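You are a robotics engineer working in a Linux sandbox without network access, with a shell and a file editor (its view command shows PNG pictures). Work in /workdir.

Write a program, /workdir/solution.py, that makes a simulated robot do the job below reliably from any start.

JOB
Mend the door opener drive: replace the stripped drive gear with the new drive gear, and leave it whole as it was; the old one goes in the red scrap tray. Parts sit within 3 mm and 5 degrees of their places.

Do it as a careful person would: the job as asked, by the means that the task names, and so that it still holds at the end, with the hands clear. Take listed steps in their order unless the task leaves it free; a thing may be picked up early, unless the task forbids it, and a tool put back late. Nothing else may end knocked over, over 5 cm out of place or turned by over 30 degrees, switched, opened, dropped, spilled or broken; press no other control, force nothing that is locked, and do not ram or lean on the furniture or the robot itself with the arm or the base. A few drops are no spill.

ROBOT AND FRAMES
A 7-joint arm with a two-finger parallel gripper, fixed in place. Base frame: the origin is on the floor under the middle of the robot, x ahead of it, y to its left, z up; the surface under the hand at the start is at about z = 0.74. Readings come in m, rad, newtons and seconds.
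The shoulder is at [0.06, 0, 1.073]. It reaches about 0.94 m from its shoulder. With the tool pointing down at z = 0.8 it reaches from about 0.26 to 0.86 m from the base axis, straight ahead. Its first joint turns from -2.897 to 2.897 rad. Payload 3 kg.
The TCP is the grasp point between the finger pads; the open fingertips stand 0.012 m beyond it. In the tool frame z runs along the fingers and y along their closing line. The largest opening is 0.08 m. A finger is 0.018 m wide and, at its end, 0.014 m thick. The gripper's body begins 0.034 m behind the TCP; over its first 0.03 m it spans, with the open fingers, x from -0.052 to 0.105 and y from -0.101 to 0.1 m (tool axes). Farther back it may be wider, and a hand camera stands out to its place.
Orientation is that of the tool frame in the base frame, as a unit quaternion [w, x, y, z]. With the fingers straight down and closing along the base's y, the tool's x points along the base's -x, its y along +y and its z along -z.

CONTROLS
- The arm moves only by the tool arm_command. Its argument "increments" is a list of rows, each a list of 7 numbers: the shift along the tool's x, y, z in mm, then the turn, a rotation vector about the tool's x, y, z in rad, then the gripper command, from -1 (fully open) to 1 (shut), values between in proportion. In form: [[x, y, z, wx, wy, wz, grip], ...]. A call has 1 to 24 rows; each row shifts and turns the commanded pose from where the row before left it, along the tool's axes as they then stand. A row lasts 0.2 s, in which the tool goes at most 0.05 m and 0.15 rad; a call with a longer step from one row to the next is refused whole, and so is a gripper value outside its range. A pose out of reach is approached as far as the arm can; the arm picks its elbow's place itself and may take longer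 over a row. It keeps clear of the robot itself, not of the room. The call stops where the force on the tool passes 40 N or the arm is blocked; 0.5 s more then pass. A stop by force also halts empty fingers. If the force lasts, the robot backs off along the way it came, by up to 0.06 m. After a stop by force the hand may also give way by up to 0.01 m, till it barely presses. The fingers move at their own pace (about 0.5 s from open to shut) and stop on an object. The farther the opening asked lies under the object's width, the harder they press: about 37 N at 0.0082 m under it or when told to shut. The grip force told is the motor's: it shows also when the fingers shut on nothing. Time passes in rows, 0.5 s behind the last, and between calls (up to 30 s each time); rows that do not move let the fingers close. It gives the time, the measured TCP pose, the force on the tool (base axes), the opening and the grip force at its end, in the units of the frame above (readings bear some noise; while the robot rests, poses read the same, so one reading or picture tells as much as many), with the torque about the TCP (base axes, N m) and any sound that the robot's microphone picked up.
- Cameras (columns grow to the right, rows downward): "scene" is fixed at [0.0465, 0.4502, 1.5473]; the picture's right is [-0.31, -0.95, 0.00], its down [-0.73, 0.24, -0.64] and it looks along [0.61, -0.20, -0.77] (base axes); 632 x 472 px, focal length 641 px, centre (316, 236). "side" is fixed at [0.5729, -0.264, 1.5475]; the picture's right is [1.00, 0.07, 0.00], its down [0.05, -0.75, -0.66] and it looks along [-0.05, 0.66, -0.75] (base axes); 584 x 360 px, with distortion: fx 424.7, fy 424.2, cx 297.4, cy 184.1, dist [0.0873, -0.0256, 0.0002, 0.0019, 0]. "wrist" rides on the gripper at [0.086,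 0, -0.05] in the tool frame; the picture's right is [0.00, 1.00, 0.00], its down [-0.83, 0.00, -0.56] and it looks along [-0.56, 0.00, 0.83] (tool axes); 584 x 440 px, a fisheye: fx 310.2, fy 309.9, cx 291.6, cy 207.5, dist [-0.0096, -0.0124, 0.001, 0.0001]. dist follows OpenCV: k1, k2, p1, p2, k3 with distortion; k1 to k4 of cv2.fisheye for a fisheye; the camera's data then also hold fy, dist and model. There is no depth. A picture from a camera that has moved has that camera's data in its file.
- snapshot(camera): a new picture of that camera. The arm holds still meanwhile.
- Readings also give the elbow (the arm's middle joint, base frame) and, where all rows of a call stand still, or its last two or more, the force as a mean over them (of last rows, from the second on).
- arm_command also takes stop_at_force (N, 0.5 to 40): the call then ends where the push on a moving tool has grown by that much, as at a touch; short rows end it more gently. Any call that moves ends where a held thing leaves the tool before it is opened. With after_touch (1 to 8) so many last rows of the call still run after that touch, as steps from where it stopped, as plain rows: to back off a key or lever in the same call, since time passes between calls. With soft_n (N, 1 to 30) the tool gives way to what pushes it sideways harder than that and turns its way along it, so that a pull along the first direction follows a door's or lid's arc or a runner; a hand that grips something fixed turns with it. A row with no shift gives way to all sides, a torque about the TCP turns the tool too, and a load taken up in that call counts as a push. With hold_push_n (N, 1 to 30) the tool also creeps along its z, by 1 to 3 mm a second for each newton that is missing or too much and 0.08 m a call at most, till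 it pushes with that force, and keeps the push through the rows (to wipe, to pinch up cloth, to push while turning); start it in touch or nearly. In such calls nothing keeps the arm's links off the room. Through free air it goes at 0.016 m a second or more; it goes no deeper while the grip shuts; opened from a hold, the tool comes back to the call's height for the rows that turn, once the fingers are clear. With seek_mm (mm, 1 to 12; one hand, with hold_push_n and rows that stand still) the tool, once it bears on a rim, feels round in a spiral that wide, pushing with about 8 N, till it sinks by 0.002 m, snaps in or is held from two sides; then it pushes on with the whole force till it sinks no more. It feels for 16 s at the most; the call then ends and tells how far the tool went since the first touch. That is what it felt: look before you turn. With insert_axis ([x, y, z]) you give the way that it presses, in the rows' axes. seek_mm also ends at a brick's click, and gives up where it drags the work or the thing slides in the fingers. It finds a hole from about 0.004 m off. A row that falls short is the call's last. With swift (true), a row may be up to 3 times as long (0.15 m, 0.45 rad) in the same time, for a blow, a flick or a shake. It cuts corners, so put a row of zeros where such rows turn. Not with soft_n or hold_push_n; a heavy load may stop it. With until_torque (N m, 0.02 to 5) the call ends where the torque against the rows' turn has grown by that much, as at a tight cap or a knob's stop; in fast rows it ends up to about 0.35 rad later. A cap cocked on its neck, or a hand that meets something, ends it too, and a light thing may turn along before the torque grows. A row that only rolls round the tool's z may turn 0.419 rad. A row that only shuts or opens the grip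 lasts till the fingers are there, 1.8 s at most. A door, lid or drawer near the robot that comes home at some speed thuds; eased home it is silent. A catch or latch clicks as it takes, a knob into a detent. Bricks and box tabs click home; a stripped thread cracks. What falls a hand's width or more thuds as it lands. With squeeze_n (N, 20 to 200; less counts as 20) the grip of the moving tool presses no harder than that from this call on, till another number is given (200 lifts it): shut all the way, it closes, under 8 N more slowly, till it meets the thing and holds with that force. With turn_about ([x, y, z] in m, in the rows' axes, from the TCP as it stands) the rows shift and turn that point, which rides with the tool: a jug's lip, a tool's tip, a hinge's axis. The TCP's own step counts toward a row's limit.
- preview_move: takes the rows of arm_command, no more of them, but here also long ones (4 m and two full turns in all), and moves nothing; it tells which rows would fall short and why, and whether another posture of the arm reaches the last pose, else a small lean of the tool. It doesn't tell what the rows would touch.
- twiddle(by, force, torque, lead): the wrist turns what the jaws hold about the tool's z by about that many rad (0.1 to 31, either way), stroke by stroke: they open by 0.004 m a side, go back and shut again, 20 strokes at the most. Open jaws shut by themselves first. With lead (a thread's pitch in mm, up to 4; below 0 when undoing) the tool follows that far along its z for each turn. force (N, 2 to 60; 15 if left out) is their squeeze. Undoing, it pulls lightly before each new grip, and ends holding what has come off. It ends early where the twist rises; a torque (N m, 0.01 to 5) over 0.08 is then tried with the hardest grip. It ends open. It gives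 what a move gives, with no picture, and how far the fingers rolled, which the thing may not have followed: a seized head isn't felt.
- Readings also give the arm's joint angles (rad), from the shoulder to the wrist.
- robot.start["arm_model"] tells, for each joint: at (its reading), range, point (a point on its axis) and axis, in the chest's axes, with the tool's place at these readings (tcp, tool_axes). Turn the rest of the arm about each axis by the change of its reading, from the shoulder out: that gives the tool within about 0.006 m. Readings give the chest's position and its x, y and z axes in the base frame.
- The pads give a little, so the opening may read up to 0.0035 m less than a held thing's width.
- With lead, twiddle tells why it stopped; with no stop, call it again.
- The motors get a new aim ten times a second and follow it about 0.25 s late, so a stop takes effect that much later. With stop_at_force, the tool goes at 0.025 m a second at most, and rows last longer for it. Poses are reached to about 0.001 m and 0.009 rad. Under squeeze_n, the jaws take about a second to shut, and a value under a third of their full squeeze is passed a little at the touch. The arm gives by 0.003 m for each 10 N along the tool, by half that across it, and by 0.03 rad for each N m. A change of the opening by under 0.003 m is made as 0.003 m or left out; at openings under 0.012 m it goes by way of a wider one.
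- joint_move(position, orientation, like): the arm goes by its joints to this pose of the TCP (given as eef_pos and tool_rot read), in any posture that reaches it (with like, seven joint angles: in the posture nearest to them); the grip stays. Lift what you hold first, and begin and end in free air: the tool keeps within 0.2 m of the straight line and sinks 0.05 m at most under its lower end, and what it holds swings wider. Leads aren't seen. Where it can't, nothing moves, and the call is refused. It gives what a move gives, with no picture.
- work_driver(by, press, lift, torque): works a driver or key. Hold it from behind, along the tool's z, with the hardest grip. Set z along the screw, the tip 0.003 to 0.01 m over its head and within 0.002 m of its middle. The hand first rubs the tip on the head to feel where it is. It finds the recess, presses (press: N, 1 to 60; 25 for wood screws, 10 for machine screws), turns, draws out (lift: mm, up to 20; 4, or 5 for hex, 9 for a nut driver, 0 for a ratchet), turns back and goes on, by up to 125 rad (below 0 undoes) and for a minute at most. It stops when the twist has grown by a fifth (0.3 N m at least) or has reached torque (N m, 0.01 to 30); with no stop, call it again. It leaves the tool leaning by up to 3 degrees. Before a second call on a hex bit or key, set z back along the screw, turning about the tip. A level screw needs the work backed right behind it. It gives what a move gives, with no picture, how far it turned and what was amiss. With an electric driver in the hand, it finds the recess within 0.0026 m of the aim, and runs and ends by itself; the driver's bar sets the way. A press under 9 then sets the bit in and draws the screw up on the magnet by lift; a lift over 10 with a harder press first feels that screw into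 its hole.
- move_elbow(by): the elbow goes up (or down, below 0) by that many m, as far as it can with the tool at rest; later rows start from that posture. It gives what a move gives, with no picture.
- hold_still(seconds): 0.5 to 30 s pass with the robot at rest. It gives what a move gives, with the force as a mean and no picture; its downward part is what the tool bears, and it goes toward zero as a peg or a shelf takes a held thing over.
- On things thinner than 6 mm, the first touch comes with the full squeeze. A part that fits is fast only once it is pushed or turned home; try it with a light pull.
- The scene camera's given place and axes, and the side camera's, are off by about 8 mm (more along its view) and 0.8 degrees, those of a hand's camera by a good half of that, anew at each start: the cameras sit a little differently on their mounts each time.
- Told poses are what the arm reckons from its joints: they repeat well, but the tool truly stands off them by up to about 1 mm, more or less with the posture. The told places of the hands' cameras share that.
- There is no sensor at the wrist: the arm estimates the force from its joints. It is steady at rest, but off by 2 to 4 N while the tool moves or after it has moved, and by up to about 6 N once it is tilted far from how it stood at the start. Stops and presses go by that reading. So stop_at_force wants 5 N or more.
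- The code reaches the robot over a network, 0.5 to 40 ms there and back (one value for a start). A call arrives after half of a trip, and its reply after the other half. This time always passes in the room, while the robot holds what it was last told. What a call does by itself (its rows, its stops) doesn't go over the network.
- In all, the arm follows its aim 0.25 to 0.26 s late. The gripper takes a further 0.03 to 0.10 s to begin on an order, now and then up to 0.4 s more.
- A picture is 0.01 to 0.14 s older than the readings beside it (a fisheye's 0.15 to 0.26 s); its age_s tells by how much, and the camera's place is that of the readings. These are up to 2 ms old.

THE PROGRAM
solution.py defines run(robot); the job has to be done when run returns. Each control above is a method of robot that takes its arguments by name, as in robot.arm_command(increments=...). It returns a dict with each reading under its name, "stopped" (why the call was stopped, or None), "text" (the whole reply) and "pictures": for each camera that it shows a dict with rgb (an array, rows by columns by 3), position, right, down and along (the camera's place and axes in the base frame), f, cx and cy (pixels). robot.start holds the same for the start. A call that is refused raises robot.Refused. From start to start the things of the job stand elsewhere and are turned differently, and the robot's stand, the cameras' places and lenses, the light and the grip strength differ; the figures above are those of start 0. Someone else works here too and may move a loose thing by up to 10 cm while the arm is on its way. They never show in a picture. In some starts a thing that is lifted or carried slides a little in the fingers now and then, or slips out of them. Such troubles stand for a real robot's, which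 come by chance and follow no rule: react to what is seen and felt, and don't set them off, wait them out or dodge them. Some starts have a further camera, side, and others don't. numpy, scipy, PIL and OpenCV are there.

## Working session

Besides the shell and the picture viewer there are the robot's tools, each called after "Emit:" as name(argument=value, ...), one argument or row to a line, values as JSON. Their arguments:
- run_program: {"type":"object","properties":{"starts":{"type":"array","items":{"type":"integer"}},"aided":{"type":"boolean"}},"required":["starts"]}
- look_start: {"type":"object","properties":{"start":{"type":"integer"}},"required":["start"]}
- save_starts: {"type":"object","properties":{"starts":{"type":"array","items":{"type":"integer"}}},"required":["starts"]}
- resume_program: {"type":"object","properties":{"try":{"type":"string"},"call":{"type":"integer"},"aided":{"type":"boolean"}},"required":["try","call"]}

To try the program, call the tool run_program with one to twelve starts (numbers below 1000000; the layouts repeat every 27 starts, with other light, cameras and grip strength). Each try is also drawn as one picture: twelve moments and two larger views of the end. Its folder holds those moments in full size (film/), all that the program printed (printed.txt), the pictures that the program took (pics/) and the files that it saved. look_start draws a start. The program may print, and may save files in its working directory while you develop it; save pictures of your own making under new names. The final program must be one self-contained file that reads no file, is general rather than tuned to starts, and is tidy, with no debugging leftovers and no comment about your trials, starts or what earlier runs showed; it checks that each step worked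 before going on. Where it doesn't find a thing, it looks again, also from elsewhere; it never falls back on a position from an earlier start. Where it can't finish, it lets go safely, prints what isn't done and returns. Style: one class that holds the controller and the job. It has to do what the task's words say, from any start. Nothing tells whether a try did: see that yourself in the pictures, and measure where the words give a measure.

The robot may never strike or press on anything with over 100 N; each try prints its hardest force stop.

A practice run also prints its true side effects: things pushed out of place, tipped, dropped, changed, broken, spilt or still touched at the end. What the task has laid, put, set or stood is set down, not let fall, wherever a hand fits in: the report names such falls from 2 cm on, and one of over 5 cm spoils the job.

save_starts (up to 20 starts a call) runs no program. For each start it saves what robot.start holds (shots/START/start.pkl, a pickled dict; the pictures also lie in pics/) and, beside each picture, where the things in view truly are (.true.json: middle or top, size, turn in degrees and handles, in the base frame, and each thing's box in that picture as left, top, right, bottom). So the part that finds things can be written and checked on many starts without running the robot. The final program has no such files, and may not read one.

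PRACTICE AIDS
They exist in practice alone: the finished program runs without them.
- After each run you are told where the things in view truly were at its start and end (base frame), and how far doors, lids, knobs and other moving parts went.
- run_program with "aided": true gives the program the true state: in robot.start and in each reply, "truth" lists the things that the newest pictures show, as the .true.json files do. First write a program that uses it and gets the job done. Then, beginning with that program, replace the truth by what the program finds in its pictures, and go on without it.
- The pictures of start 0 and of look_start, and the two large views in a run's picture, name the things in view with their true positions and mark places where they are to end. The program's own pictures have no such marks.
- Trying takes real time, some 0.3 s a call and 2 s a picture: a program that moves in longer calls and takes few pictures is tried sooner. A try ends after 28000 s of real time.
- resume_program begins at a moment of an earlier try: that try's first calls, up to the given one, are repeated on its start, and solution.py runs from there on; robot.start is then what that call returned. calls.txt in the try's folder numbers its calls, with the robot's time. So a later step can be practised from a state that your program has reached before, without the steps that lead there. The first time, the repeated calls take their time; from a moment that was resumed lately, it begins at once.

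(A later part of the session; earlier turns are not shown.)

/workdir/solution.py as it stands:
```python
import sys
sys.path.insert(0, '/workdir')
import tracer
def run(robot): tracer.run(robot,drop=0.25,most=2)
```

```bash
cd /workdir; sed -n 450,880p job.py
```

```text
        self.set_drive(np.zeros(3), 0)
        self.fixtures = np.full(self.grid.shape[:2], ABOVE_ALL, np.float32)
        self.table = self.free = np.zeros(self.grid.shape[:2], bool)

    # ------------------------------------------------------------------------------------------------ the arm

    @property
    def tcp(self):
        return np.array(self.reading['eef_pos'])

    @property
    def tool(self):
        return Rotation.from_quat(np.roll(self.reading['tool_rot'], -1)).as_matrix()

    @property
    def pose(self):
        tool = self.tool
        return self.tcp, bearing(tool[:, 1]) - 90, np.degrees(np.arctan2(tool[2, 0], -tool[2, 2]))

    @property
    def force(self):
        return np.array(self.reading['force'])

    def azimuth(self, point):
        return bearing(point - self.shoulder)

    def unwound(self, point, yaw):
        """The yaw as the last joint reaches it at this point."""
        return self.azimuth(point) + wrap(yaw - self.azimuth(point), -135)

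    def reaches(self, point, yaw, tilt):
        """Whether the arm reaches a pose with its elbow up and all joints off their limits."""
        arm, goal, azimuth = self.arm, attitude(yaw, tilt), self.azimuth(point)
        angles = np.array([np.radians(azimuth), 0.5, 0, 1.8, 0, 0.9, np.radians(azimuth - self.unwound(point, yaw))])
        if not arm['range'][6, 0] < angles[6] < arm['range'][6, 1]:
            return False
        for _ in range(15):
            turn, shift, axes, pivots = LEVEL, self.shoulder - arm['point'][0], [], []
            for axis, pivot, change in zip(arm['axis'], arm['point'], angles - arm['at']):
                axes.append(turn @ axis)
                pivots.append(turn @ pivot + shift)
                turn = turn @ cv2.Rodrigues(axis * change)[0]
                shift = pivots[-1] - turn @ pivot
            tcp = turn @ arm['tcp'] + shift
            error = np.r_[point - tcp, Rotation.from_matrix(goal @ arm['tool_axes'] @ turn.T).as_rotvec()]
            if np.linalg.norm(error) < 0.001:
                spare = np.minimum(angles - arm['range'][:, 0], arm['range'][:, 1] - angles)
                return bool(np.all(spare > [0.1, 0.1, 0, 0.1, 0.9, 0.2, 0.2]) and 0.62 < angles[3] < 2.85)
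            jacobian = np.c_[np.cross(axes, tcp - pivots), axes].T * [1, 1, 0, 1, 1, 1, 1]
            step = jacobian.T @ np.linalg.solve(jacobian @ jacobian.T + 1e-4 * np.eye(6), error)
            angles += step / max(1, 2 * abs(step).max())
        return False

    def in_reach(self, ranked, complaint):
        """Of (cost, pose) pairs, the cheapest pose that the arm reaches."""
        for _, pose in sorted(ranked, key=lambda entry: entry[0]):
            if self.reaches(*pose):
                return pose
        raise RuntimeError(complaint)

    def follow(self, poses, **options):
        """Takes the tool through the poses; False if the arm stopped on the way."""
        rows, point, axes = [], self.tcp, self.tool
        for goal, yaw, tilt in poses:
            turn = Rotation.from_matrix(axes.T @ attitude(yaw, tilt)).as_rotvec()
            rows.append([*((goal - point) @ axes * 1000).tolist(), *turn.tolist(), float(1 - self.gap / 0.04)])
            point, axes = goal, attitude(yaw, tilt)
        for first in range(0, len(rows), 24):
            self.reading = self.robot.arm_command(increments=rows[first:first + 24], **options)
            self.snapped |= 'snap' in str(self.reading.get('heard'))
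            if self.held and self.reading['opening'] < THINNEST:
                part, self.held = self.held.part, None
                part.seen, part.fell = self.tcp, True
                raise RuntimeError(f'the {part.name} slipped out of the fingers')
            if self.reading['stopped']:
                return False
        return True

    def between(self, start, goal, stride):
        """Evenly spaced poses from one pose to another, without the first."""
        start, goal = (np.r_[point, self.unwound(point, yaw), tilt] for point, yaw, tilt in (start, goal))
        change = goal - start
        count = int(max(np.linalg.norm(change[:3]) / stride, np.hypot(*change[3:]) / 7)) + 1
        return [(pose[:3], *pose[3:]) for pose in np.linspace(start, goal, count + 1)[1:]]

    def move(self, pose, stride=0.01, **options):
        """Takes the tool straight to a pose; False if the arm stopped on the way."""
        return self.follow(self.between(self.pose, pose, stride) + [pose], **options)

    def nudge(self, shift, twist=0, stride=0.002, **options):
        """Changes the commanded pose by a shift and a twist about the vertical, whatever the tool bears on."""
        point, yaw, tilt = self.pose
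        return self.move((point + shift, yaw + twist, tilt), stride, **options)

    def settle(self, pose):
        """Closes the last fraction of a millimetre that friction in the joints leaves."""
        for _ in range(3):
            if apart(self.tcp, pose[0]) < 0.0005:
                return
            self.move(pose)

    def set_jaws(self, gap):
        self.gap = min(gap, 0.08)
        self.follow([self.pose], squeeze_n=60)

    # ---------------------------------------------------------------------------------------- room for the hand

    def set_drive(self, shaft, yaw):
        self.shaft, self.drive_yaw, self.drive = shaft * FLAT, yaw, turned(yaw)
        self.layout = mesh(*[(*span, CELL) for span in MAP_SPANS])
        self.grid = self.shaft + self.layout @ self.drive.T[:2]

    def at(self, chart, points):
        """The values of a chart of the table under some points."""
        cells = np.rint((((points - self.shaft) @ self.drive)[..., :2] - self.layout[0, 0]) / CELL).astype(int)
        return chart[tuple(np.moveaxis(np.clip(cells, 0, np.array(chart.shape) - 1), -1, 0))]

    def relief(self, without=None):
        """A chart of the heights of all that is known to be on the table."""
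        heights = self.fixtures.copy()
        if self.tray:
            inset = (TRAY_HALF - abs((self.grid - self.tray.middle) @ self.tray.axes[:, :2])).min(2)
            heights[inset > -0.003] = TRAY_RIM + 0.002
            heights[inset > 0.01] = TRAY_FLOOR
        for part in self.parts:
            if part.place and part is not without:
                for corners in np.split(corners_of(part, part.place), len(part.rings)):
                    under = apart(self.grid, corners.mean(0)) < apart(corners, corners.mean(0)).max() + 0.001
                    heights[under] = np.maximum(heights[under], corners[:, 2].max() + 0.002)
        return heights

    def bulk(self):
        """Points that fill the hand and what it holds, in the tool's frame."""
        if not self.held:
            return hand_points(max(self.gap, self.reading['opening']))
        load = [rim_points(self.held.part) * [scale, scale, 1] for scale in (1, 0.6, 0.2)]
        return np.vstack([hand_points(self.reading['opening']), self.held.foot + np.vstack(load) @ self.held.axes.T])

    def lowest(self, relief, points, pose):
        """The height at which the TCP is when the points, lowered at this pose, touch the relief."""
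        offsets = points @ attitude(*pose[1:]).T
        return (self.at(relief, pose[0] + offsets) - offsets[:, 2]).max()

    def room(self, reliefs, points, pose):
        """The widest of the margins that the hand keeps on its way down to a pose; 0 if it does not fit."""
        return max([margin for margin, relief in reliefs.items()
                    if self.lowest(relief, points, pose) <= pose[0][2] + 0.0005], default=0)

    def reliefs(self, without=None):
        relief = self.relief(without)
        return {margin: cv2.dilate(relief, disc(margin / CELL)) for margin in (0.012, 0.008, 0.004, 0.002)}

    def airspace(self):
        """The chart of the heights that the hand and its load stay above while they travel."""
        return np.maximum(cv2.dilate(self.relief(), disc(0.016 / CELL)), TABLE + 0.02) + self.headroom

    def route(self, corners):
        """Poses from the present one through the corners, as high as the things on the way make it necessary."""
        stride = 0.016 if self.held else 0.03
        poses = [self.pose]
        for corner in corners:
            poses += self.between(poses[-1], corner, stride)
        airspace, points = self.airspace(), self.bulk()
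        heights = np.array([self.lowest(airspace, points, pose) for pose in poses])
        heights[[0, -1]] = np.maximum(heights[[0, -1]], [poses[0][0][2], poses[-1][0][2]])
        heights = np.minimum(np.maximum.accumulate(heights), np.maximum.accumulate(heights[::-1])[::-1])
        order = np.arange(len(poses))
        heights = (heights - abs(order - order[:, None]) * stride).max(1)
        raised = [(point * FLAT + UP * z, yaw, tilt) for (point, yaw, tilt), z in zip(poses, heights)]
        return (self.between(poses[0], raised[0], stride) + raised
                + self.between(raised[-1], poses[-1], stride / 2) + poses[-1:] * 2)

    def travel(self, pose, by=()):
        """Takes the tool by some points to a pose, over everything and if need be with the hand upright midway."""
        start = self.pose
        azimuth = (self.azimuth(start[0]) + self.azimuth(pose[0])) / 2
        detour = [self.shoulder * FLAT + heading(azimuth) * 0.55 + UP * pose[0][2]]
        for points, tilt in ((by, pose[2]), (by, 20), (by, 0), (detour, 20), (detour, 0)):
            yaws = np.linspace(self.unwound(*start[:2]), self.unwound(*pose[:2]), len(points) + 2)[1:]
            poses = self.route([(point, yaw, tilt) for point, yaw in zip(points, yaws)] + [pose])
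            if all(self.reaches(*step) for step in poses[3::3]):
                break
        if not self.follow(poses):
            self.headroom = min(self.headroom + 0.02, 0.08)
            raise RuntimeError('the arm was stopped on its way')
        if np.linalg.norm(self.tcp - pose[0]) > 0.003:
            self.move(pose, stop_at_force=10)

    def carry(self, pose):
        """Takes the held part to a pose; to and from the shaft it goes over the open front of the plate."""
        nearer, farther = sorted(apart(point, self.shaft) for point in (self.tcp, pose[0]))
        self.travel(pose, [self.shaft + self.drive @ [-0.07, -0.025, TABLE]] if nearer < 0.03 < 0.09 < farther else ())

    def hidden(self, relief, part, spot, eye):
        """The share of a part at a spot that other things hide from an eye."""
        points = spot + heading(np.arange(0, 360, 60)) * part.radius * 0.7
        rays = points[:, None] + (eye - points)[:, None] * np.linspace(0.05, 1, 50)[:, None]
        return (self.at(relief, rays) > rays[..., 2]).any(1).mean()

    # -------------------------------------------------------------------------------------------------- looking

    def wrist_view(self, picture):
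        view = make_view(picture, self.gains['wrist'], self.fix)
        rows, columns = np.indices(view.clear.shape)
        fingers = project(view, self.tcp + self.tool @ [0.011, 0, 0.013])[1]
        view.clear *= (rows < fingers - 12) & (np.hypot(rows - picture['cy'], columns - picture['cx']) < 320)
        if self.held:
            outline = project(view, self.held_foot() + rim_points(self.held.part) @ (self.tool @ self.held.axes).T)
            cv2.fillConvexPoly(view.clear, cv2.convexHull(outline.astype(np.int32)), 0)
        return view

    def look(self):
        return self.wrist_view(self.robot.snapshot(camera='wrist')['pictures']['wrist'])

    def look_at(self, point, distance, swing=0, slants=((20, 10), (0, 25), (45, -25), (0, 40), (-15, 52))):
        """A view of a point from about this distance; slants are pairs of tool tilt and angle of view."""
        airspace, points, azimuth = self.airspace(), self.bulk(), self.azimuth(point)
        for short in np.arange(0, 0.5, 0.06):
            for yaw in azimuth + swing * np.array([1, 1.4, 0.5, 0]):
                for tilt, slant in slants:
                    eye = point - heading(azimuth) * short + turned(yaw, -slant)[:, 2] * distance
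                    tcp = eye - attitude(yaw, tilt) @ CAMERA
                    tcp[2] = max(tcp[2], self.lowest(airspace, points, (tcp, yaw, tilt)))
                    if self.reaches(tcp, yaw, tilt):
                        self.travel((tcp, yaw, tilt))
                        return self.look()
        raise RuntimeError('a place to be looked at is out of reach')

    def glance(self, part):
        """A close view of a part's place; near the end of its reach the arm gets over it with the hand turned round."""
        spot = middle_of(part, part.place)
        return self.look_at(spot, 0.16, 110 if apart(spot, self.shoulder) > REACH - 0.06 else 0)

    def lookouts(self, near=None):
        """Points of the table that cover the work area; those round a given point come first."""
        points = [self.shaft + self.drive @ [x, y, TABLE] for x, y in LOOKOUTS]
        return points if near is None else [near * FLAT + UP * TABLE, *sorted(points, key=lambda p: apart(p, near))]

    def find_drive(self):
        """Finds the drive roughly: a green cap over a brown gear over a grey plate, unlike a printed cap."""
        def cap_near(spot, span):
            cap = fit([view], self.cap, resting(self.cap, LEVEL, spot, self.cap.seat), LEVEL[:2] * span)
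            gear = fit([view], self.old, resting(self.old, LEVEL, cap.foot, self.old.seat), LEVEL[:2] * 0.004)
            return cap.foot if cap.score > 0.3 and gear.score > 0.06 else None

        grid = mesh((0, 1, 0.003), (-0.9, 0.9, 0.003), (self.cap.seat + 0.009,) * 2 + (1,))[:, :, 0]
        views = [make_view(self.robot.start['pictures'][camera], self.gains[camera], self.fix)
                 for camera in ('scene', 'wrist')]
        hints = [spot for view in views for spot in blobs(view, 'green', grid, self.cap.radius)[:2]]
        sweep = [self.shoulder * FLAT + heading(azimuth) * 0.6 + UP * PLATE for azimuth in (30, 0, 60, -30, -60)]
        for hint in hints + sweep:
            view = self.look_at(hint, 0.3)
            feet = [cap_near(spot, 0.008) for spot in blobs(view, 'green', grid, self.cap.radius)[:6]]
            for foot in (foot for foot in feet if foot is not None):
                view = self.look_at(foot * FLAT + UP * PLATE, 0.38)
                foot = cap_near(foot, 0.025)
                yaw, score = (0, 0) if foot is None else plate_yaw(view, foot)
                if score > 0.5:
                    self.set_drive(foot, yaw)
                    return view
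        raise RuntimeError('the drive was not found')

    def chart_table(self, views):
        """Charts the table, its free places and the heights of what stands on it for good."""
        wood, bare = (np.max([colour_at(view, kind, self.grid + UP * TABLE) for view in views], 0) > 0.5
                      for kind in ('wood', 'bare'))
        wood = cv2.morphologyEx(wood.astype(np.uint8), cv2.MORPH_OPEN, disc(5))
        outline = max(cv2.findContours(wood, cv2.RETR_EXTERNAL, cv2.CHAIN_APPROX_SIMPLE)[0], key=cv2.contourArea)
        self.table = cv2.fillConvexPoly(np.zeros_like(wood), cv2.convexHull(outline), 1) > 0
        if self.new.place:
            bare |= (apart(self.grid, self.new.place.foot) < 0.06) | (apart(self.grid, self.tray.middle) < 0.11)
        x, y = np.moveaxis(self.layout, -1, 0)
        self.fixtures = np.where(bare | (y < PLATE_SPANS[1][1] + 0.015), TABLE, CAN_TOP).astype(np.float32)
        leaflet = leaflet_in(views, self.shaft + self.drive @ [0.03, 0.2, TABLE], self.drive_yaw)
        along, back, _ = np.moveaxis((self.grid - leaflet.middle) @ leaflet.axes, -1, 0)
        under = (abs(along) < LEAFLET_WIDTH / 2 + 0.012) & (back > -0.006) & (back < LEAFLET_DEPTH + 0.01)
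        self.fixtures[under] = np.minimum(TABLE + 0.03 + LEAFLET_SLOPE * back, ABOVE_ALL)[under]
        self.free = bare & self.table & ~under
        for (left, right), (near, far), top in DRIVE_BLOCKS:
            block = (x >= left) & (x <= right) & (y >= near) & (y <= far)
            self.fixtures[block] = np.maximum(self.fixtures[block], top)
            self.free[block] = False

    def calibrate(self):
        """Finds the shaft's place and the error of the hand camera's mount from views all round the cap."""
        views, cap, yaw = [], self.cap, self.drive_yaw
        for height, swing, tilt in ((0.92, 30, 0), (0.92, 205, 0), (0.96, GEAR_YAW, GEAR_TILT),
                                    (0.915, GEAR_YAW, GEAR_TILT), (0.97, 90, 0), (0.915, 90, 0)):
            self.travel((self.shaft + UP * height, yaw + swing, tilt))
            views.append(self.look())

        def misfit(unknowns):
            for view in views:
                aim_view(view, unknowns[:6])
            middle = np.r_[unknowns[6:], cap.seat + 0.012]
            errors = [project(view, middle) - pixel for view, pixel in zip(views, pixels)]
            return np.r_[np.ravel(errors) / 0.7, unknowns[:3] / 0.005, unknowns[3:6] / 0.008]

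        for span in (0.018, 0.002):
            pixels = []
            for view in views:
                place = resting(cap, LEVEL, self.shaft, cap.seat)
                sight = unit(place.foot - view.eye)
                across = unit(np.cross(sight, view.axes[:, 1]))
                ways = np.array([across, np.cross(sight, across), sight])
                place = fit([view], cap, fit([view], cap, place, ways[:2] * span), ways * [[0.001], [0.001], [0.003]])
                pixels.append(project(view, place.foot + UP * 0.012))
            result = least_squares(misfit, np.r_[self.fix, self.shaft[:2]], x_scale=0.001, loss='soft_l1')
            remains = misfit(result.x)[:-6]
            self.fix, self.shaft = result.x[:6], np.r_[result.x[6:], 0]
        if np.median(abs(remains)) > 2 or abs(self.fix).max() > 0.035:
            raise RuntimeError('the views of the cap do not agree')

    def survey(self):
        """Learns where everything is before anything is touched."""
        views = [self.find_drive()] + [self.look_at(point, 0.38) for point in self.lookouts()[1:5]]
        self.chart_table(views)
        self.stack_up()
        self.calibrate()
        for view in views:
            aim_view(view, self.fix)
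        self.set_drive(self.shaft, plate_yaw(views[0], self.shaft)[0])
        self.chart_table(views)
        self.stack_up()
        self.find_tray(views)
        if not self.find(self.new, views):
            raise RuntimeError(f'the {self.new.name} was not found')
        self.chart_table(views)

    def stack_up(self):
        for part in self.parts[:4]:
            part.place = resting(part, self.drive, self.shaft, part.seat)

    def views_from(self, views, near):
        """Lists of views: the given ones, then new ones from all over the table, as they are asked for."""
        if views:
            yield views
        for swing in (0, 100):
            for point in self.lookouts(near):
                yield [self.look_at(point, 0.34, swing)]

    def find_tray(self, given=()):
        for views in self.views_from(given, self.tray.middle if self.tray else None):
            tray = best_of(tray_in(view, self.grid[::2, ::2] + UP * TRAY_RIM) for view in views)
            if tray.score > 0.42 and self.at(self.table, tray.middle):
                self.tray = tray
                return
        raise RuntimeError('the scrap tray was not found')

    def supports(self, relief, spot):
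        """The heights of the surfaces on which a part near a spot may rest."""
        heights = self.at(relief, spot + lattice((-0.012, 0.012, 0.006), (-0.012, 0.012, 0.006), (0, 0, 1)))
        return [level for level in (TABLE, TRAY_FLOOR, PLATE) if (abs(heights - level) < 0.001).any()]

    def sightings(self, view, part):
        """Places at which a view seems to show a loose part."""
        relief, places = self.relief(part), []
        for spot in blobs(view, part.colour, self.grid[::2, ::2] + UP * (TABLE + part.height / 2), 1.1 * part.radius):
            lifted = spot + (view.eye - spot) * (PLATE - TABLE) / (view.eye - spot)[2]
            supports = self.supports(relief, spot) or self.supports(relief, lifted)
            if part is self.new and not supports and self.at(self.fixtures, spot) < CAN_TOP + 0.001:
                supports = [TABLE]
            if supports and self.at(self.table, spot) and len(places) < 5:
                places.append(identify([view], part, lifted if supports[0] == PLATE else spot, supports[:1], 45))
        return [place for place in places if place.score > 0.2]

    def inspect(self, part, guess):
        """Looks at a place from two sides; True if the part rests there, and then its place is known."""
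        spot, relief, distance = middle_of(part, guess), self.relief(part), 0.11 + 2 * part.radius
        swings = sorted((0, 110, 55, -55, 165), key=lambda swing: self.hidden(
            relief, part, spot, spot + turned(self.azimuth(spot) + swing, -32)[:, 2] * distance))
        slants = (0, 32), (45, -25), (0, 45), (-15, 52)
        views = [self.look_at(spot, distance, swing, slants) for swing in sorted(swings[:2])]
        place = identify(views, part, spot, self.supports(relief, spot) or [TABLE], 20)
        upright = resting(part, LEVEL, middle_of(part, place), TABLE + part.radius / 4)
        propped = best_of(loosen(views, part, each) for each in (place, upright))
        if propped.score > place.score + 0.1:
            flat = lean_of(place.axes.T @ propped.axes) < 7 and abs(propped.support - place.support) < 0.003
            place = Record(**{**vars(place), 'score': propped.score}) if flat else propped
        if place.score < 0.36 or place.tint < 0.25:
            return False
        part.place, part.mounted = bore_first(views, part, place) if part is self.cap else place, False
        return True

    def on_shaft(self, part):
        """Looks at the shaft from the side; True if the part is on it, and then its height is known."""
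        self.travel((self.shaft + UP * 0.912, self.drive_yaw + 90, 0))
        view = self.look()
        place = best_of(fit([view], part, resting(part, self.drive, self.shaft, z), LEVEL * 0.0008, 0.0008, 0.0004)
                        for z in np.arange(part.seat - 0.002, SHAFT_TOP + 0.002, 0.002))
        part.mounted = place.score > 0.15
        part.place = resting(part, self.drive, self.shaft, place.foot[2]) if part.mounted else None
        if part is self.new and part.mounted:
            self.keyway = keyway_yaw(view, part)
        return part.mounted

    def find(self, part, given=()):
        """Searches for a part, first where it was last: it may be on the shaft, or lie anywhere in any way."""
        part.place, part.mounted, near = None, False, part.seen
        self.set_jaws(0.044)
        if near is not None and apart(near, self.shaft) < 0.03 and self.on_shaft(part):
            return True
        for views in self.views_from(given, near):
            places = [place for view in views for place in self.sightings(view, part)]
            if any(self.inspect(part, place) for place in sorted(places, key=lambda place: -place.score)[:2]):
                return True
        return False

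    def still_there(self, part, view):
        """Whether a close view shows a part at its place; a loose part's exact place is taken from it."""
        place = fit([view], part, part.place, LEVEL[:2] * (0.002 if part.mounted else 0.008))
        shows = place.score > 0.15 if part.mounted else place.score > 0.27 and place.tint > 0.2
        if not shows or apart(place.foot, part.place.foot) > 0.007:
            part.seen, part.place = part.place.foot, None
        elif not part.mounted:
            part.place = place
        return part.place is not None

    def confirm(self, part, view):
        if not self.still_there(part, view):
            raise RuntimeError(f'the {part.name} is not where it was')

    def take_stock(self, thorough):
        """Finds the parts whose places are unknown and, if thorough, checks on the others that wait to be fitted.
        Gives a part that is nowhere to be seen, or None."""
        for part in sorted(self.parts, key=lambda part: part.place is not None):
            if thorough and part.place and not part.mounted and part is not self.old:
                self.still_there(part, self.glance(part))
            if not (part.place or self.find(part)):
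                return part
        return None
```

```bash
cd /workdir; sed -n 880,1300p job.py
```

```text
        return None

    # ------------------------------------------------------------------------------------------------- handling

    def shaft_grip(self, part):
        """The yaw and the tilt with which a part is held on the shaft."""
        if part is self.old or part is self.new:
            return self.drive_yaw + GEAR_YAW, GEAR_TILT
        return self.drive_yaw + 90, 0

    def choose_grip(self, part, options, shift=0):
        """Of (cost, yaw, tilt) options, the cheapest that fits and is in reach, as yaw, tilt and gap; or None."""
        reliefs, ranked = self.reliefs(part), []
        for cost, yaw, tilt in options:
            point, width = grip_of(part, part.place, yaw, tilt, shift)
            eye = point + UP * HOVER + attitude(yaw, tilt) @ CAMERA
            cost += 2 * self.hidden(reliefs[0.002], part, middle_of(part, part.place), eye)
            for spare in (0.016, 0.008):
                room = self.room(reliefs, hand_points(width + spare), (point, yaw, tilt))
                if room:
                    ranked.append((cost + 0.004 / room + 0.008 / spare, yaw, tilt, width + spare))
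        for _, yaw, tilt, gap in sorted(ranked):
            point = grip_of(part, part.place, yaw, tilt, shift)[0]
            if self.reaches(point, yaw, tilt) and self.reaches(point + UP * HOVER, yaw, tilt):
                return yaw, tilt, gap
        return None

    def pick_up(self, part, cost):
        """Takes a loose part across its axis, in the way for which a cost of yaw and tilt is least."""
        yaws = self.drive_yaw + np.arange(0, 360, 15)
        if 20 < lean_of(part.place.axes) < 160:
            yaws = bearing(part.place.axes[:, 2]) + np.array([0, 180])
        grip = self.choose_grip(part, [(cost(yaw, tilt), yaw, tilt) for yaw in yaws for tilt in TILTS])
        if not grip:
            self.make_room(part)
            raise RuntimeError(f'the hand did not fit round the {part.name}')
        self.approach(part, *grip)
        self.grasp(part, *grip[:2])
        return grip[:2]

    def make_room(self, part):
        """Moves a part that is hemmed in to the open table with any grip that fits, or else a neighbour of it."""
        spot = part.place.foot
        near = [other for other in self.parts
                if other is part or other.place and other is not self.old and apart(other.place.foot, spot) < 0.11]
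        self.free[apart(self.grid, spot) < 0.09] = False
        for other in sorted(near, key=lambda other: (other.mounted, apart(other.place.foot, spot))):
            if other.mounted:
                return self.remove(other)
            options = [(abs(tilt) / 40 + abs(np.sin(np.radians(2 * off))), bearing(other.place.axes[:, 2]) + off, tilt)
                       for off in range(0, 360, 15) for tilt in TILTS]
            for shift in (0, -0.007, 0.007):
                grip = self.choose_grip(other, options, shift)
                if grip:
                    self.approach(other, *grip)
                    self.grasp(other, *grip[:2], shift)
                    return self.park()
        part.seen, part.place = spot, None

    def approach(self, part, yaw, tilt, gap):
        """Brings the open hand over a part and looks at it."""
        point = grip_of(part, part.place, yaw, tilt)[0] + UP * HOVER
        point[2] = max(point[2], 0.905 if part.mounted else 0)
        self.gap = min(gap, 0.08)
        self.travel((point, yaw, tilt))
        view = self.look()
        if part.mounted or self.hidden(self.relief(part), part, middle_of(part, part.place), view.eye) < 0.2:
            self.confirm(part, view)
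        if part is self.new and not part.mounted and lean_of(part.place.axes) < 1:
            self.keyway = keyway_yaw(view, part)

    def grasp(self, part, yaw, tilt, shift=0):
        """Comes down on a part from above, takes it and lifts it off its support."""
        place = part.place
        point, width = grip_of(part, place, yaw, tilt, shift)
        above = (point + UP * (0.025 if not part.mounted else SHAFT_TOP + 0.024 - point[2]), yaw, tilt)
        arrived = self.move(above, stop_at_force=10)
        self.settle(above)
        arrived = arrived and self.move((point, yaw, tilt), 0.005, stop_at_force=8)
        if arrived or self.tcp[2] < point[2] + 0.002:
            self.set_jaws(0)
        part.seen, part.place = place.foot, None
        if not THINNEST < self.reading['opening'] < width + 0.003:
            self.let_go(width + 0.012)
            raise RuntimeError(f'the fingers did not close on the {part.name}')
        axes = self.tool.T @ place.axes
        if abs(axes[1, 2]) < 0.35:
            axes = Rotation.align_vectors(axes[:, 2] * [1, 0, 1], axes[:, 2])[0].as_matrix() @ axes
        sideways = (point - self.tcp) @ self.tool[:, 1]
        self.held = Record(part=part, foot=(place.foot - self.tcp) @ self.tool - NORTH * sideways, axes=axes,
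                           upright=lean_of(place.axes) < 1)
        if part.mounted:
            self.grip_lines.setdefault(part.seat, (self.tcp + self.tool @ self.held.foot) * FLAT)
            self.draw_off()
        else:
            self.nudge(UP * 0.012, stride=0.004)

    def draw_off(self):
        """Pulls the held part straight up and off the shaft."""
        part, (point, yaw, tilt) = self.held.part, self.pose
        clear = point + UP * (SHAFT_TOP + 0.018 - self.held_foot()[2])
        part.mounted = False
        if not self.follow(self.between(self.pose, (point + UP * 0.02, yaw, tilt), 0.002)
                           + self.between((point + UP * 0.02, yaw, tilt), (clear, yaw, tilt), 0.005)):
            self.let_go(2 * part.hub + 0.012)
            raise RuntimeError(f'the {part.name} sticks on the shaft')

    def held_foot(self):
        return self.tcp + self.tool @ self.held.foot

    def let_go(self, gap):
        """Opens the fingers and lifts the hand clear."""
        self.held = None
        self.set_jaws(gap)
        near_shaft = apart(self.tcp, self.shaft) < 0.03
        self.nudge(UP * (max(0.912 - self.tcp[2], 0.02) if near_shaft else HOVER), stride=0.01)

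    def check_hold(self, view):
        """Measures how far the held part has slid down in the fingers, and allows for it."""
        held = self.held
        guess = Record(foot=self.held_foot() - UP * 0.006, axes=self.tool @ held.axes, support=0)
        place = fit([view], held.part, guess, [UP * 0.009], 0.0005)
        slide = self.held_foot()[2] - place.foot[2]
        if place.score > 0.15 and slide > 0.002:
            held.foot = held.foot - slide * self.tool[2]
        return place.score > 0.15 and slide < 0.008

    def release_pose(self, spot, support, yaw, tilt):
        """The pose at which the held part has its middle over a spot, and it or the hand touches the support."""
        held, tool = self.held, attitude(yaw, tilt)
        middle = tool @ (held.foot + held.axes[:, 2] * held.part.height / 2)
        return (spot - middle) * FLAT + UP * (support - (self.bulk() @ tool[2]).min()), yaw, tilt

    def free_spots(self, part, near):
        """Places on the open table, well within its edges and the arm's reach and off other things, the best first."""
        free = self.free & (self.relief(part) < TABLE + 0.001)
        space, inland = depth_in(free), np.minimum(depth_in(self.table), REACH - apart(self.grid, self.shoulder))
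        cost = apart(self.grid, near) + apart(self.grid, self.shaft) + 3 * np.maximum(0.2 - inland, 0)
        cost += 4 * np.maximum(part.radius + 0.06 - space, 0)
        chosen = (slice(None, None, 8),) * 2
        usable = ((space > part.radius + 0.025) & (inland > 0.07) & (self.layout[..., 0] < 0))[chosen]
        return self.grid[chosen][usable][np.argsort(cost[chosen][usable])]

    def put_down(self, stances):
        """Stands the held part on a free spot. stances(spot) gives (yaw, tilt) pairs at which the hand has to fit
        there: the first to let go, the others to take the part again."""
        part, reliefs = self.held.part, self.reliefs()
        points = hand_points(self.reading['opening'] + 0.018)
        for spot in self.free_spots(part, self.tcp):
            first, *others = stances(spot)
            pose = self.release_pose(spot, TABLE, *first)
            poses = [pose] + [(spot + UP * (TABLE + part.grip + 0.004), *other) for other in others]
            if all(self.room(reliefs, points, each) > 0.01 and self.reaches(*each) for each in poses):
                self.carry((pose[0] + UP * 0.04, *pose[1:]))
                return self.set_down(pose, TABLE)
        raise RuntimeError(f'there is no room to put the {part.name} down')

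    def set_down(self, pose, support):
        """Lowers the held part until it touches, lets go and looks how it stands."""
        part, (point, yaw, tilt) = self.held.part, pose
        self.move((point + UP * 0.018, yaw, tilt), stop_at_force=6)
        self.move((point - UP * 0.005, yaw, tilt), 0.002, stop_at_force=6)
        if self.tcp[2] > point[2] + 0.016:
            self.free[apart(self.grid, point) < 0.04] = False
            self.nudge(UP * 0.02, stride=0.005)
            raise RuntimeError(f'something is in the way of the {part.name}')
        axes, upright = self.tool @ self.held.axes, self.held.upright
        spot = part.seen = self.held_foot() + axes[:, 2] * part.height / 2
        part.fell = False
        self.let_go(self.reading['opening'] + 0.018)
        if upright and lean_of(axes) < 15:
            part.place = resting(part, turned(bearing(axes[:, 0])), spot, support)
            self.confirm(part, self.look())
        elif not self.inspect(part, resting(part, axes, spot, support)):
            raise RuntimeError(f'the {part.name} did not stay where it was put')

    def park(self, yaw=None):
        """Puts the held part on the table as it is."""
        stance = (self.pose[1] if yaw is None else yaw, self.pose[2])
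        self.put_down(lambda spot: [stance] if yaw is not None else [(self.azimuth(spot) + 95, stance[1])])

    def stand_up(self, part):
        """Turns a fallen part towards upright by as much as the hand can lean between taking it and letting go."""
        axis = part.place.axes[:, 2]

        def swing(yaw, tilt):
            lean = np.degrees(np.arctan2(axis @ heading(yaw), axis[2]))
            leans = (180, -180) if abs(lean) > 160 else (lean,)
            left, goal = min((abs(each + goal - tilt), goal) for each in leans
                             for goal in [np.clip(tilt - each, min(TILTS), max(TILTS))])
            return (left, goal) if left < 35 or abs(goal - tilt) >= 60 else (abs(lean), tilt)

        yaw, tilt = self.pick_up(part, lambda yaw, tilt: swing(yaw, tilt)[0] / 15 + abs(tilt) / 200)
        tilts = swing(yaw, tilt)[1], min(TILTS), max(TILTS)
        self.put_down(lambda spot: [(self.azimuth(spot) + 95, each) for each in tilts])

    # ------------------------------------------------------------------------------------------ steps of the job

    def take_off(self, part):
        yaw, tilt = self.shaft_grip(part)
        self.approach(part, yaw, tilt, 2 * part.hub + (0.01 if tilt else 0.018))
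        self.grasp(part, yaw, tilt)

    def remove(self, part):
        """One move towards having a part off the shaft, after those above it; True once it is."""
        if not part.mounted:
            return True
        topmost = next(other for other in self.parts if other.mounted)
        yaw, tilt = self.shaft_grip(topmost)
        self.take_off(topmost)
        self.park(None if tilt else yaw)
        return False

    def set_aside(self, part):
        """One move towards having a part stand on the table; True once it does."""
        if part.mounted:
            self.remove(part)
        elif lean_of(part.place.axes) > 1:
            self.stand_up(part)
        elif part.place.support > TABLE + 0.001:
            self.restage(part)
        else:
            return True
        return False

    def restage(self, part):
        """Moves an upright part to where the hand can take it as it has to hold it on the shaft."""
        shaft_yaw, shaft_tilt = self.shaft_grip(part)
        if part is not self.new:
            yaw, tilt = self.pick_up(part, lambda yaw, tilt: abs(tilt) / 20 + abs(wrap(yaw - shaft_yaw)) / 200)
            return self.put_down(lambda spot: [(yaw, tilt), (shaft_yaw, shaft_tilt)])

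        def release_yaw(yaw, spot):
            return yaw + self.azimuth(spot) + 105 - self.keyed_yaw()

        def awkwardness(yaw, tilt):
            off = wrap(yaw + 105 - self.keyed_yaw(), -150)
            usual = (45, 110) if tilt == 0 else (90, 40)
            return abs(tilt) / 40 + (abs(off - usual[0]) / usual[1]) ** 4

        yaw, tilt = self.pick_up(part, awkwardness)
        if awkwardness(yaw, tilt) > 3:
            return self.park()
        self.put_down(lambda spot: [(release_yaw(yaw, spot), tilt), (self.azimuth(spot) + 105, shaft_tilt)])

    def keyed_yaw(self):
        """The yaw at which to take the new gear so that its keyway will meet the key."""
        return self.keyway - KEY_YAW + GEAR_YAW

    def scrap(self, part):
        """One move towards having a part lie in the scrap tray; True once it does."""
        if part.mounted:
            self.take_off(part)
        else:
            self.find_tray()
            offset = (middle_of(part, part.place) - self.tray.middle) @ self.tray.axes[:, :2]
            if np.all(abs(offset) < TRAY_HALF - 0.025) and not part.fell:
                return True
            self.pick_up(part, lambda yaw, tilt: abs(tilt) / 20)
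        by = [self.shaft + self.drive @ [x, -0.108, TABLE] for x in (0.04, 0.21)
              if (self.tcp - self.shaft) @ self.drive[:, 0] < x - 0.02]
        for _ in range(4):
            pose = self.tray_pose()
            self.travel((pose[0] + UP * 0.06, *pose[1:]), by)
            seen, by = tray_in(self.look(), self.grid[::2, ::2] + UP * TRAY_RIM), ()
            if seen.score > 0.1 and apart(seen.middle, self.tray.middle) < 0.016:
                self.set_down(pose, TRAY_FLOOR)
                return False
            self.find_tray()
        raise RuntimeError('the scrap tray does not stay in its place')

    def check_scrap(self, part):
        """Looks once more whether a part lies in the scrap tray, and takes it back there if not."""
        self.confirm(part, self.glance(part))
        return self.scrap(part)

    def tray_pose(self):
        """The pose at which to let go over the tray: one with room for the hand and little turning."""
        reliefs, points = self.reliefs(), hand_points(self.reading['opening'] + 0.018)
        _, yaw, tilt = self.pose
        yaw, ranked = self.unwound(self.tcp, yaw), []
        for option in self.azimuth(self.tray.middle) + np.arange(-140, 200, 10):
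            for lean in (tilt, tilt * 0.7, tilt * 0.4):
                pose = self.release_pose(self.tray.middle, TRAY_FLOOR, option, lean)
                room = self.room(reliefs, points, pose)
                if room > 0.005:
                    ranked.append((0.02 / room + abs(option - yaw) / 300 + abs(lean - tilt) / 6, pose))
        return self.in_reach(ranked, 'the hand does not fit over the scrap tray')

    def seated(self, part):
        """Whether a part is down on its seat: the new gear on its key, and the cap snapped in."""
        return (part.mounted and part.place.foot[2] < part.seat + 0.0035 and (part is not self.cap or self.snapped)
                and (part is not self.new or abs(wrap(self.keyway - KEY_YAW - self.drive_yaw)) < 3.5))

    def mount(self, part):
        """One move towards having a part on its seat, after those that belong under it; True once it is."""
        if self.seated(part):
            return True
        missing = next(other for other in self.stack if not self.seated(other))
        if self.set_aside(part) and self.set_aside(missing):
            self.put_on(missing)
        return False

    def put_on(self, part):
        """Takes a standing part onto the shaft, or first to where the hand can take it in the way that this needs."""
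        shaft_yaw, tilt = self.shaft_grip(part)
        if part is self.new:
            view = self.glance(part)
            self.confirm(part, view)
            self.keyway = keyway_yaw(view, part)
            options = [(0, self.keyed_yaw(), tilt)]
        else:
            options = [(abs(off) / 60, shaft_yaw + off, tilt) for off in range(-165, 181, 15)]
        grip = self.choose_grip(part, options)
        if not grip:
            return self.restage(part)
        self.approach(part, *grip)
        yaw = self.keyed_yaw() if part is self.new else grip[0]
        if abs(wrap(yaw - grip[0])) > 6:
            raise RuntimeError('the keyway is not where it seemed to be')
        self.grasp(part, yaw, tilt)
        self.insert(shaft_yaw, tilt)

    def over_shaft(self, height, yaw, tilt):
        """The pose at which the held part is in line with the shaft, with its foot at this height."""
        return self.grip_lines[self.held.part.seat] + UP * height - attitude(yaw, tilt) @ self.held.foot, yaw, tilt

    def insert(self, yaw, tilt):
        """Slides the held part down the shaft onto its seat, lets go and looks whether it is there."""
        part = self.held.part
        self.carry(self.over_shaft(SHAFT_TOP + 0.02, yaw, tilt))
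        if not self.check_hold(self.look()):
            raise RuntimeError(f'the {part.name} has shifted in the fingers')
        self.move(self.over_shaft(SHAFT_TOP + 0.004, yaw, tilt), 0.005, stop_at_force=7)
        self.settle(self.over_shaft(SHAFT_TOP + 0.004, yaw, tilt))
        for twist in (0, 0, 0, 3, -6, 9, -12, 6):
            height = self.held_foot()[2]
            if height < part.seat + 0.003:
                break
            if twist and height > SHAFT_TOP - 0.003:
                self.follow([self.pose] * 3, hold_push_n=8, seek_mm=4, insert_axis=(-self.tool[2]).tolist())
            elif twist and part is self.new:
                self.nudge(UP * 0.001, twist)
            self.nudge(UP * (part.seat - 0.004 - self.held_foot()[2]), stride=0.003, stop_at_force=7)
        if self.held_foot()[2] > part.seat + 0.008:
            self.held.upright = False
            self.draw_off()
            raise RuntimeError(f'the {part.name} does not go down the shaft')
        if part is self.cap:
            self.press_home()
        felt, part.seen = self.held_foot()[2], self.shaft
        self.let_go(2 * part.hub + 0.012)
        if self.on_shaft(part) and 0 < part.place.foot[2] - felt < 0.006:
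            part.place.foot[2] = felt

    def press_home(self):
        """Presses the cap down until it snaps in; if that is not heard, a light pull tells whether it holds."""
        self.snapped = False
        for _ in range(12):
            self.nudge(self.force * FLAT * 0.0002 - UP * 0.0025)
            if self.snapped or self.force[2] > 33:
                break
        height = self.tcp[2]
        self.nudge(UP * (max(self.force[2], 0) / 2200 + (0 if self.snapped else 0.003)))
        self.snapped |= self.tcp[2] < height + 0.001 and self.force[2] < -3

    def prepare(self):
        """Surveys the work, a second time if the first does not work out."""
        try:
            self.survey()
        except (RuntimeError, self.robot.Refused) as trouble:
            print(f'Looking again: {trouble}.')
            self.fix = np.zeros(6)
            self.survey()

    def persist(self, step, part):
        """Repeats the moves of a step until it is done. After any trouble it first learns anew where the parts are."""
        troubled, lost = False, None
        for _ in range(ATTEMPTS):
            try:
                if self.held:
                    self.park()
                troubled, lost = False, self.take_stock(troubled)
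                if lost:
                    break
                if step(part):
                    return
            except (RuntimeError, self.robot.Refused) as trouble:
                troubled = True
                print(f'Trying again: {trouble}.')
        raise RuntimeError(f'the {lost.name} is lost' if lost else f'the {part.name} cannot be brought to its place')

    def withdraw(self):
        """Puts down what the hand still holds and lifts it clear."""
        try:
            if self.held:
                self.park()
            self.nudge(UP * max(0.98 - self.tcp[2], 0), stride=0.02)
        except (RuntimeError, self.robot.Refused) as trouble:
            print(f'The hand could not be withdrawn: {trouble}.')

    def run(self):
        upper = self.cap, self.limit, self.collar
        steps = [(self.remove, part, 'take off') for part in upper] + [(self.scrap, self.old, 'scrap')]
        steps += [(self.set_aside, part, 'lay out') for part in upper]
        steps += [(self.mount, part, 'fit') for part in self.stack]
        steps += [(self.check_scrap, self.old, 'check on')]
        try:
            self.prepare()
            while steps:
                self.persist(*steps[0][:2])
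                steps.pop(0)
            print('The drive is mended and the stripped gear is in the scrap tray.')
        except (RuntimeError, self.robot.Refused) as trouble:
            print(f'Stopped: {trouble}. Not done: ' + ', '.join(f'{verb} the {part.name}' for _, part, verb in steps))
        self.withdraw()


def run(robot):
    GearSwap(robot).run()
```

```bash
cd /workdir; sed -n 620,720p runs/038_start306/trace.txt | cut -c1-220; cat runs/038_start306/printed.txt | tail -20
```

```text
        < keyway_yaw = 254
      > grasp(new drive gear, 524, 40)
        #161 t=325 arm 4r {'stop_at_force': 10} -> [0.3792, 0.5318, 0.7977] F[-0.1, 0.9, 0.0] o0.0456  
        #162 t=326 arm 2r  -> [0.3786, 0.5326, 0.7975] F[0.3, 0.7, 0.1] o0.0456  
        #163 t=327 arm 2r  -> [0.3794, 0.5317, 0.7976] F[0.5, 1.5, -0.4] o0.0456  
        #164 t=328 arm 2r  -> [0.3778, 0.5323, 0.7978] F[0.4, 1.4, -0.4] o0.0456  
        #165 t=330 arm 7r {'stop_at_force': 8} -> [0.3788, 0.5323, 0.773] F[0.4, 1.9, 0.0] o0.0456  
        #166 t=331 arm 1r  -> [0.3789, 0.5319, 0.773] F[0.9, 1.8, 0.4] o0.0264  
        #167 t=333 arm 5r  -> [0.3789, 0.5316, 0.7846] F[-0.6, 2.1, -1.7] o0.0264  
      > insert(495.2, 40)
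        > travel(([0.4929 0.3283 0.9235], 495.2, 40), ([0.428 0.357 0.74 ]))
          #168 t=338 arm 24r  -> [0.4731, 0.3372, 0.921] F[-2.6, 1.4, 0.6] o0.0264  
          INJECT drop new drive gear
          #169 t=341 arm 10r  -> [0.4933, 0.3281, 0.9227] F[-0.1, 0.7, 0.4] o0.0  
        ! travel: RuntimeError('the new drive gear slipped out of the fingers')
      ! insert: RuntimeError('the new drive gear slipped out of the fingers')
    ! put_on: RuntimeError('the new drive gear slipped out of the fingers')
  ! mount: RuntimeError('the new drive gear slipped out of the fingers')
  PRINT Trying again: the new drive gear slipped out of the fingers.
  > take_stock(True)
    > find(new drive gear)
      #170 t=342 arm 1r  -> [0.4934, 0.3281, 0.9232] F[-0.5, 0.7, 0.0] o0.0436  
      > on_shaft(new drive gear)
        > travel(([0.4952 0.3255 0.912 ], 405.2, 0))
          #171 t=347 arm 20r  -> [0.4953, 0.3258, 0.9124] F[-1.3, -0.7, 2.8] o0.0436  
        #172 snap
        best P([0.4944 0.324  0.7935] lean 0 brg 0 sup 0.794 sc 0.27)
        > keyway_yaw(view172, new drive gear)
        < keyway_yaw = 217
      < on_shaft = True
    < find = True
    > look_at([0.4738 0.4858 0.7485], 0.16, 0)
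      > travel(([0.4971 0.5132 0.8297], 49.57, 20))
        #173 t=351 arm 12r  -> [0.4967, 0.5123, 0.8286] F[-3.0, 0.9, 1.4] o0.0436  
      #174 snap
    < look_at = view174
    > still_there(retainer cap, view174)
      fit P([0.4737 0.486  0.74  ] lean 0 brg -0 sup 0.740 sc 0.85)
    < still_there = True
    > look_at([0.5758 0.4521 0.75  ], 0.16, 0)
      > travel(([0.6028 0.4758 0.8818], 41.23, 20))
        #175 t=354 arm 10r  -> [0.6032, 0.4756, 0.8822] F[-0.5, -0.2, 2.5] o0.0436  
      #176 snap
    < look_at = view176
    > still_there(limit gear, view176)
      fit P([0.576  0.4522 0.74  ] lean 0 brg -0 sup 0.740 sc 0.65)
    < still_there = True
    > look_at([0.3715 0.4286 0.748 ], 0.16, 0)
      > travel(([0.3926 0.4577 0.8292], 53.99, 20))
        #177 t=357 arm 13r  -> [0.3929, 0.4579, 0.8285] F[-2.8, -0.2, 1.8] o0.0436  
      #178 snap
    < look_at = view178
    > still_there(shaft collar, view178)
      fit P([0.3713 0.4289 0.74  ] lean 0 brg -0 sup 0.740 sc 0.99)
    < still_there = True
  > mount(new drive gear)
    > set_aside(new drive gear)
      > remove(new drive gear)
        > take_off(new drive gear)
          > approach(new drive gear, 495.2, 40, 0.038)
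            > travel(([0.4924 0.3283 0.905 ], 495.2, 40))
              #179 t=361 arm 17r  -> [0.4919, 0.3294, 0.9055] F[-1.6, 1.6, -1.5] o0.0376  
            #180 snap
            > still_there(new drive gear, view180)
              fit P([0.4958 0.3256 0.7935] lean 0 brg 0 sup 0.794 sc 0.33)
            < still_there = True
          > grasp(new drive gear, 495.2, 40)
            #181 t=362 arm 3r {'stop_at_force': 10} -> [0.4928, 0.3277, 0.8942] F[-0.6, 2.3, 0.2] o0.0376  
            #182 t=363 arm 2r  -> [0.4924, 0.3283, 0.8949] F[-0.1, 2.3, 0.3] o0.0376  
            #183 t=367 arm 15r {'stop_at_force': 8} -> [0.4924, 0.328, 0.8258] F[-0.9, 2.9, 1.1] o0.0376  
            #184 t=368 arm 1r  -> [0.4924, 0.3281, 0.8257] F[-1.1, 3.0, 1.2] o0.0272  
            > draw_off()
              #185 t=371 arm 24r  -> [0.4926, 0.3279, 0.8504] F[2.4, 5.3, -1.7] o0.0124 stopped in row 17: the force on the tool passed its limit at 52 N (the readings are from after the stop); the commanded pose is now 
            ! draw_off: RuntimeError('the new drive gear slipped out of the fingers')
          ! grasp: RuntimeError('the new drive gear slipped out of the fingers')
        ! take_off: RuntimeError('the new drive gear slipped out of the fingers')
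      ! remove: RuntimeError('the new drive gear slipped out of the fingers')
    ! set_aside: RuntimeError('the new drive gear slipped out of the fingers')
  ! mount: RuntimeError('the new drive gear slipped out of the fingers')
  PRINT Trying again: the new drive gear slipped out of the fingers.
  > take_stock(True)
    > find(new drive gear)
      #186 t=372 arm 1r  -> [0.4917, 0.3274, 0.8513] F[-2.2, 2.5, -2.0] o0.0444  
      > on_shaft(new drive gear)
        > travel(([0.4952 0.3255 0.912 ], 405.2, 0))
          #187 t=377 arm 20r  -> [0.4958, 0.3252, 0.912] F[-0.7, 0.2, 1.0] o0.0444  
        #188 snap
        best P([0.4941 0.3237 0.7932] lean 0 brg 0 sup 0.794 sc 0.24)
        > keyway_yaw(view188, new drive gear)
        < keyway_yaw = 221
      < on_shaft = True
    < find = True
    > look_at([0.4737 0.486  0.7485], 0.16, 0)
      > travel(([0.497  0.5133 0.8297], 49.59, 20))
        #189 t=381 arm 12r  -> [0.4967, 0.5136, 0.8298] F[-2.0, -0.3, 2.4] o0.0444  
      #190 snap
    < look_at = view190
    > still_there(retainer cap, view190)
      fit P([0.4745 0.4862 0.74  ] lean 0 brg -0 sup 0.740 sc 0.83)
    < still_there = True
    > look_at([0.576  0.4522 0.75  ], 0.16, 0)
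The drive is mended and the stripped gear is in the scrap tr
```

```bash
cd /workdir; cp job.py solution.py; cp job.py job_039.py; awk 'length>120' solution.py; python -m pyflakes solution.py 2>&1 | head; python -c "import ast;ast.parse(open('solution.py').read());print('ok')"; grep -n "open(\|truth\|import " solution.py
```

```text
python3.13: No module named pyflakes
ok
10:from types import SimpleNamespace as Record
12:import cv2
13:import numpy as np
14:from scipy.ndimage import maximum_filter1d
15:from scipy.optimize import least_squares
16:from scipy.spatial.transform import Rotation
```

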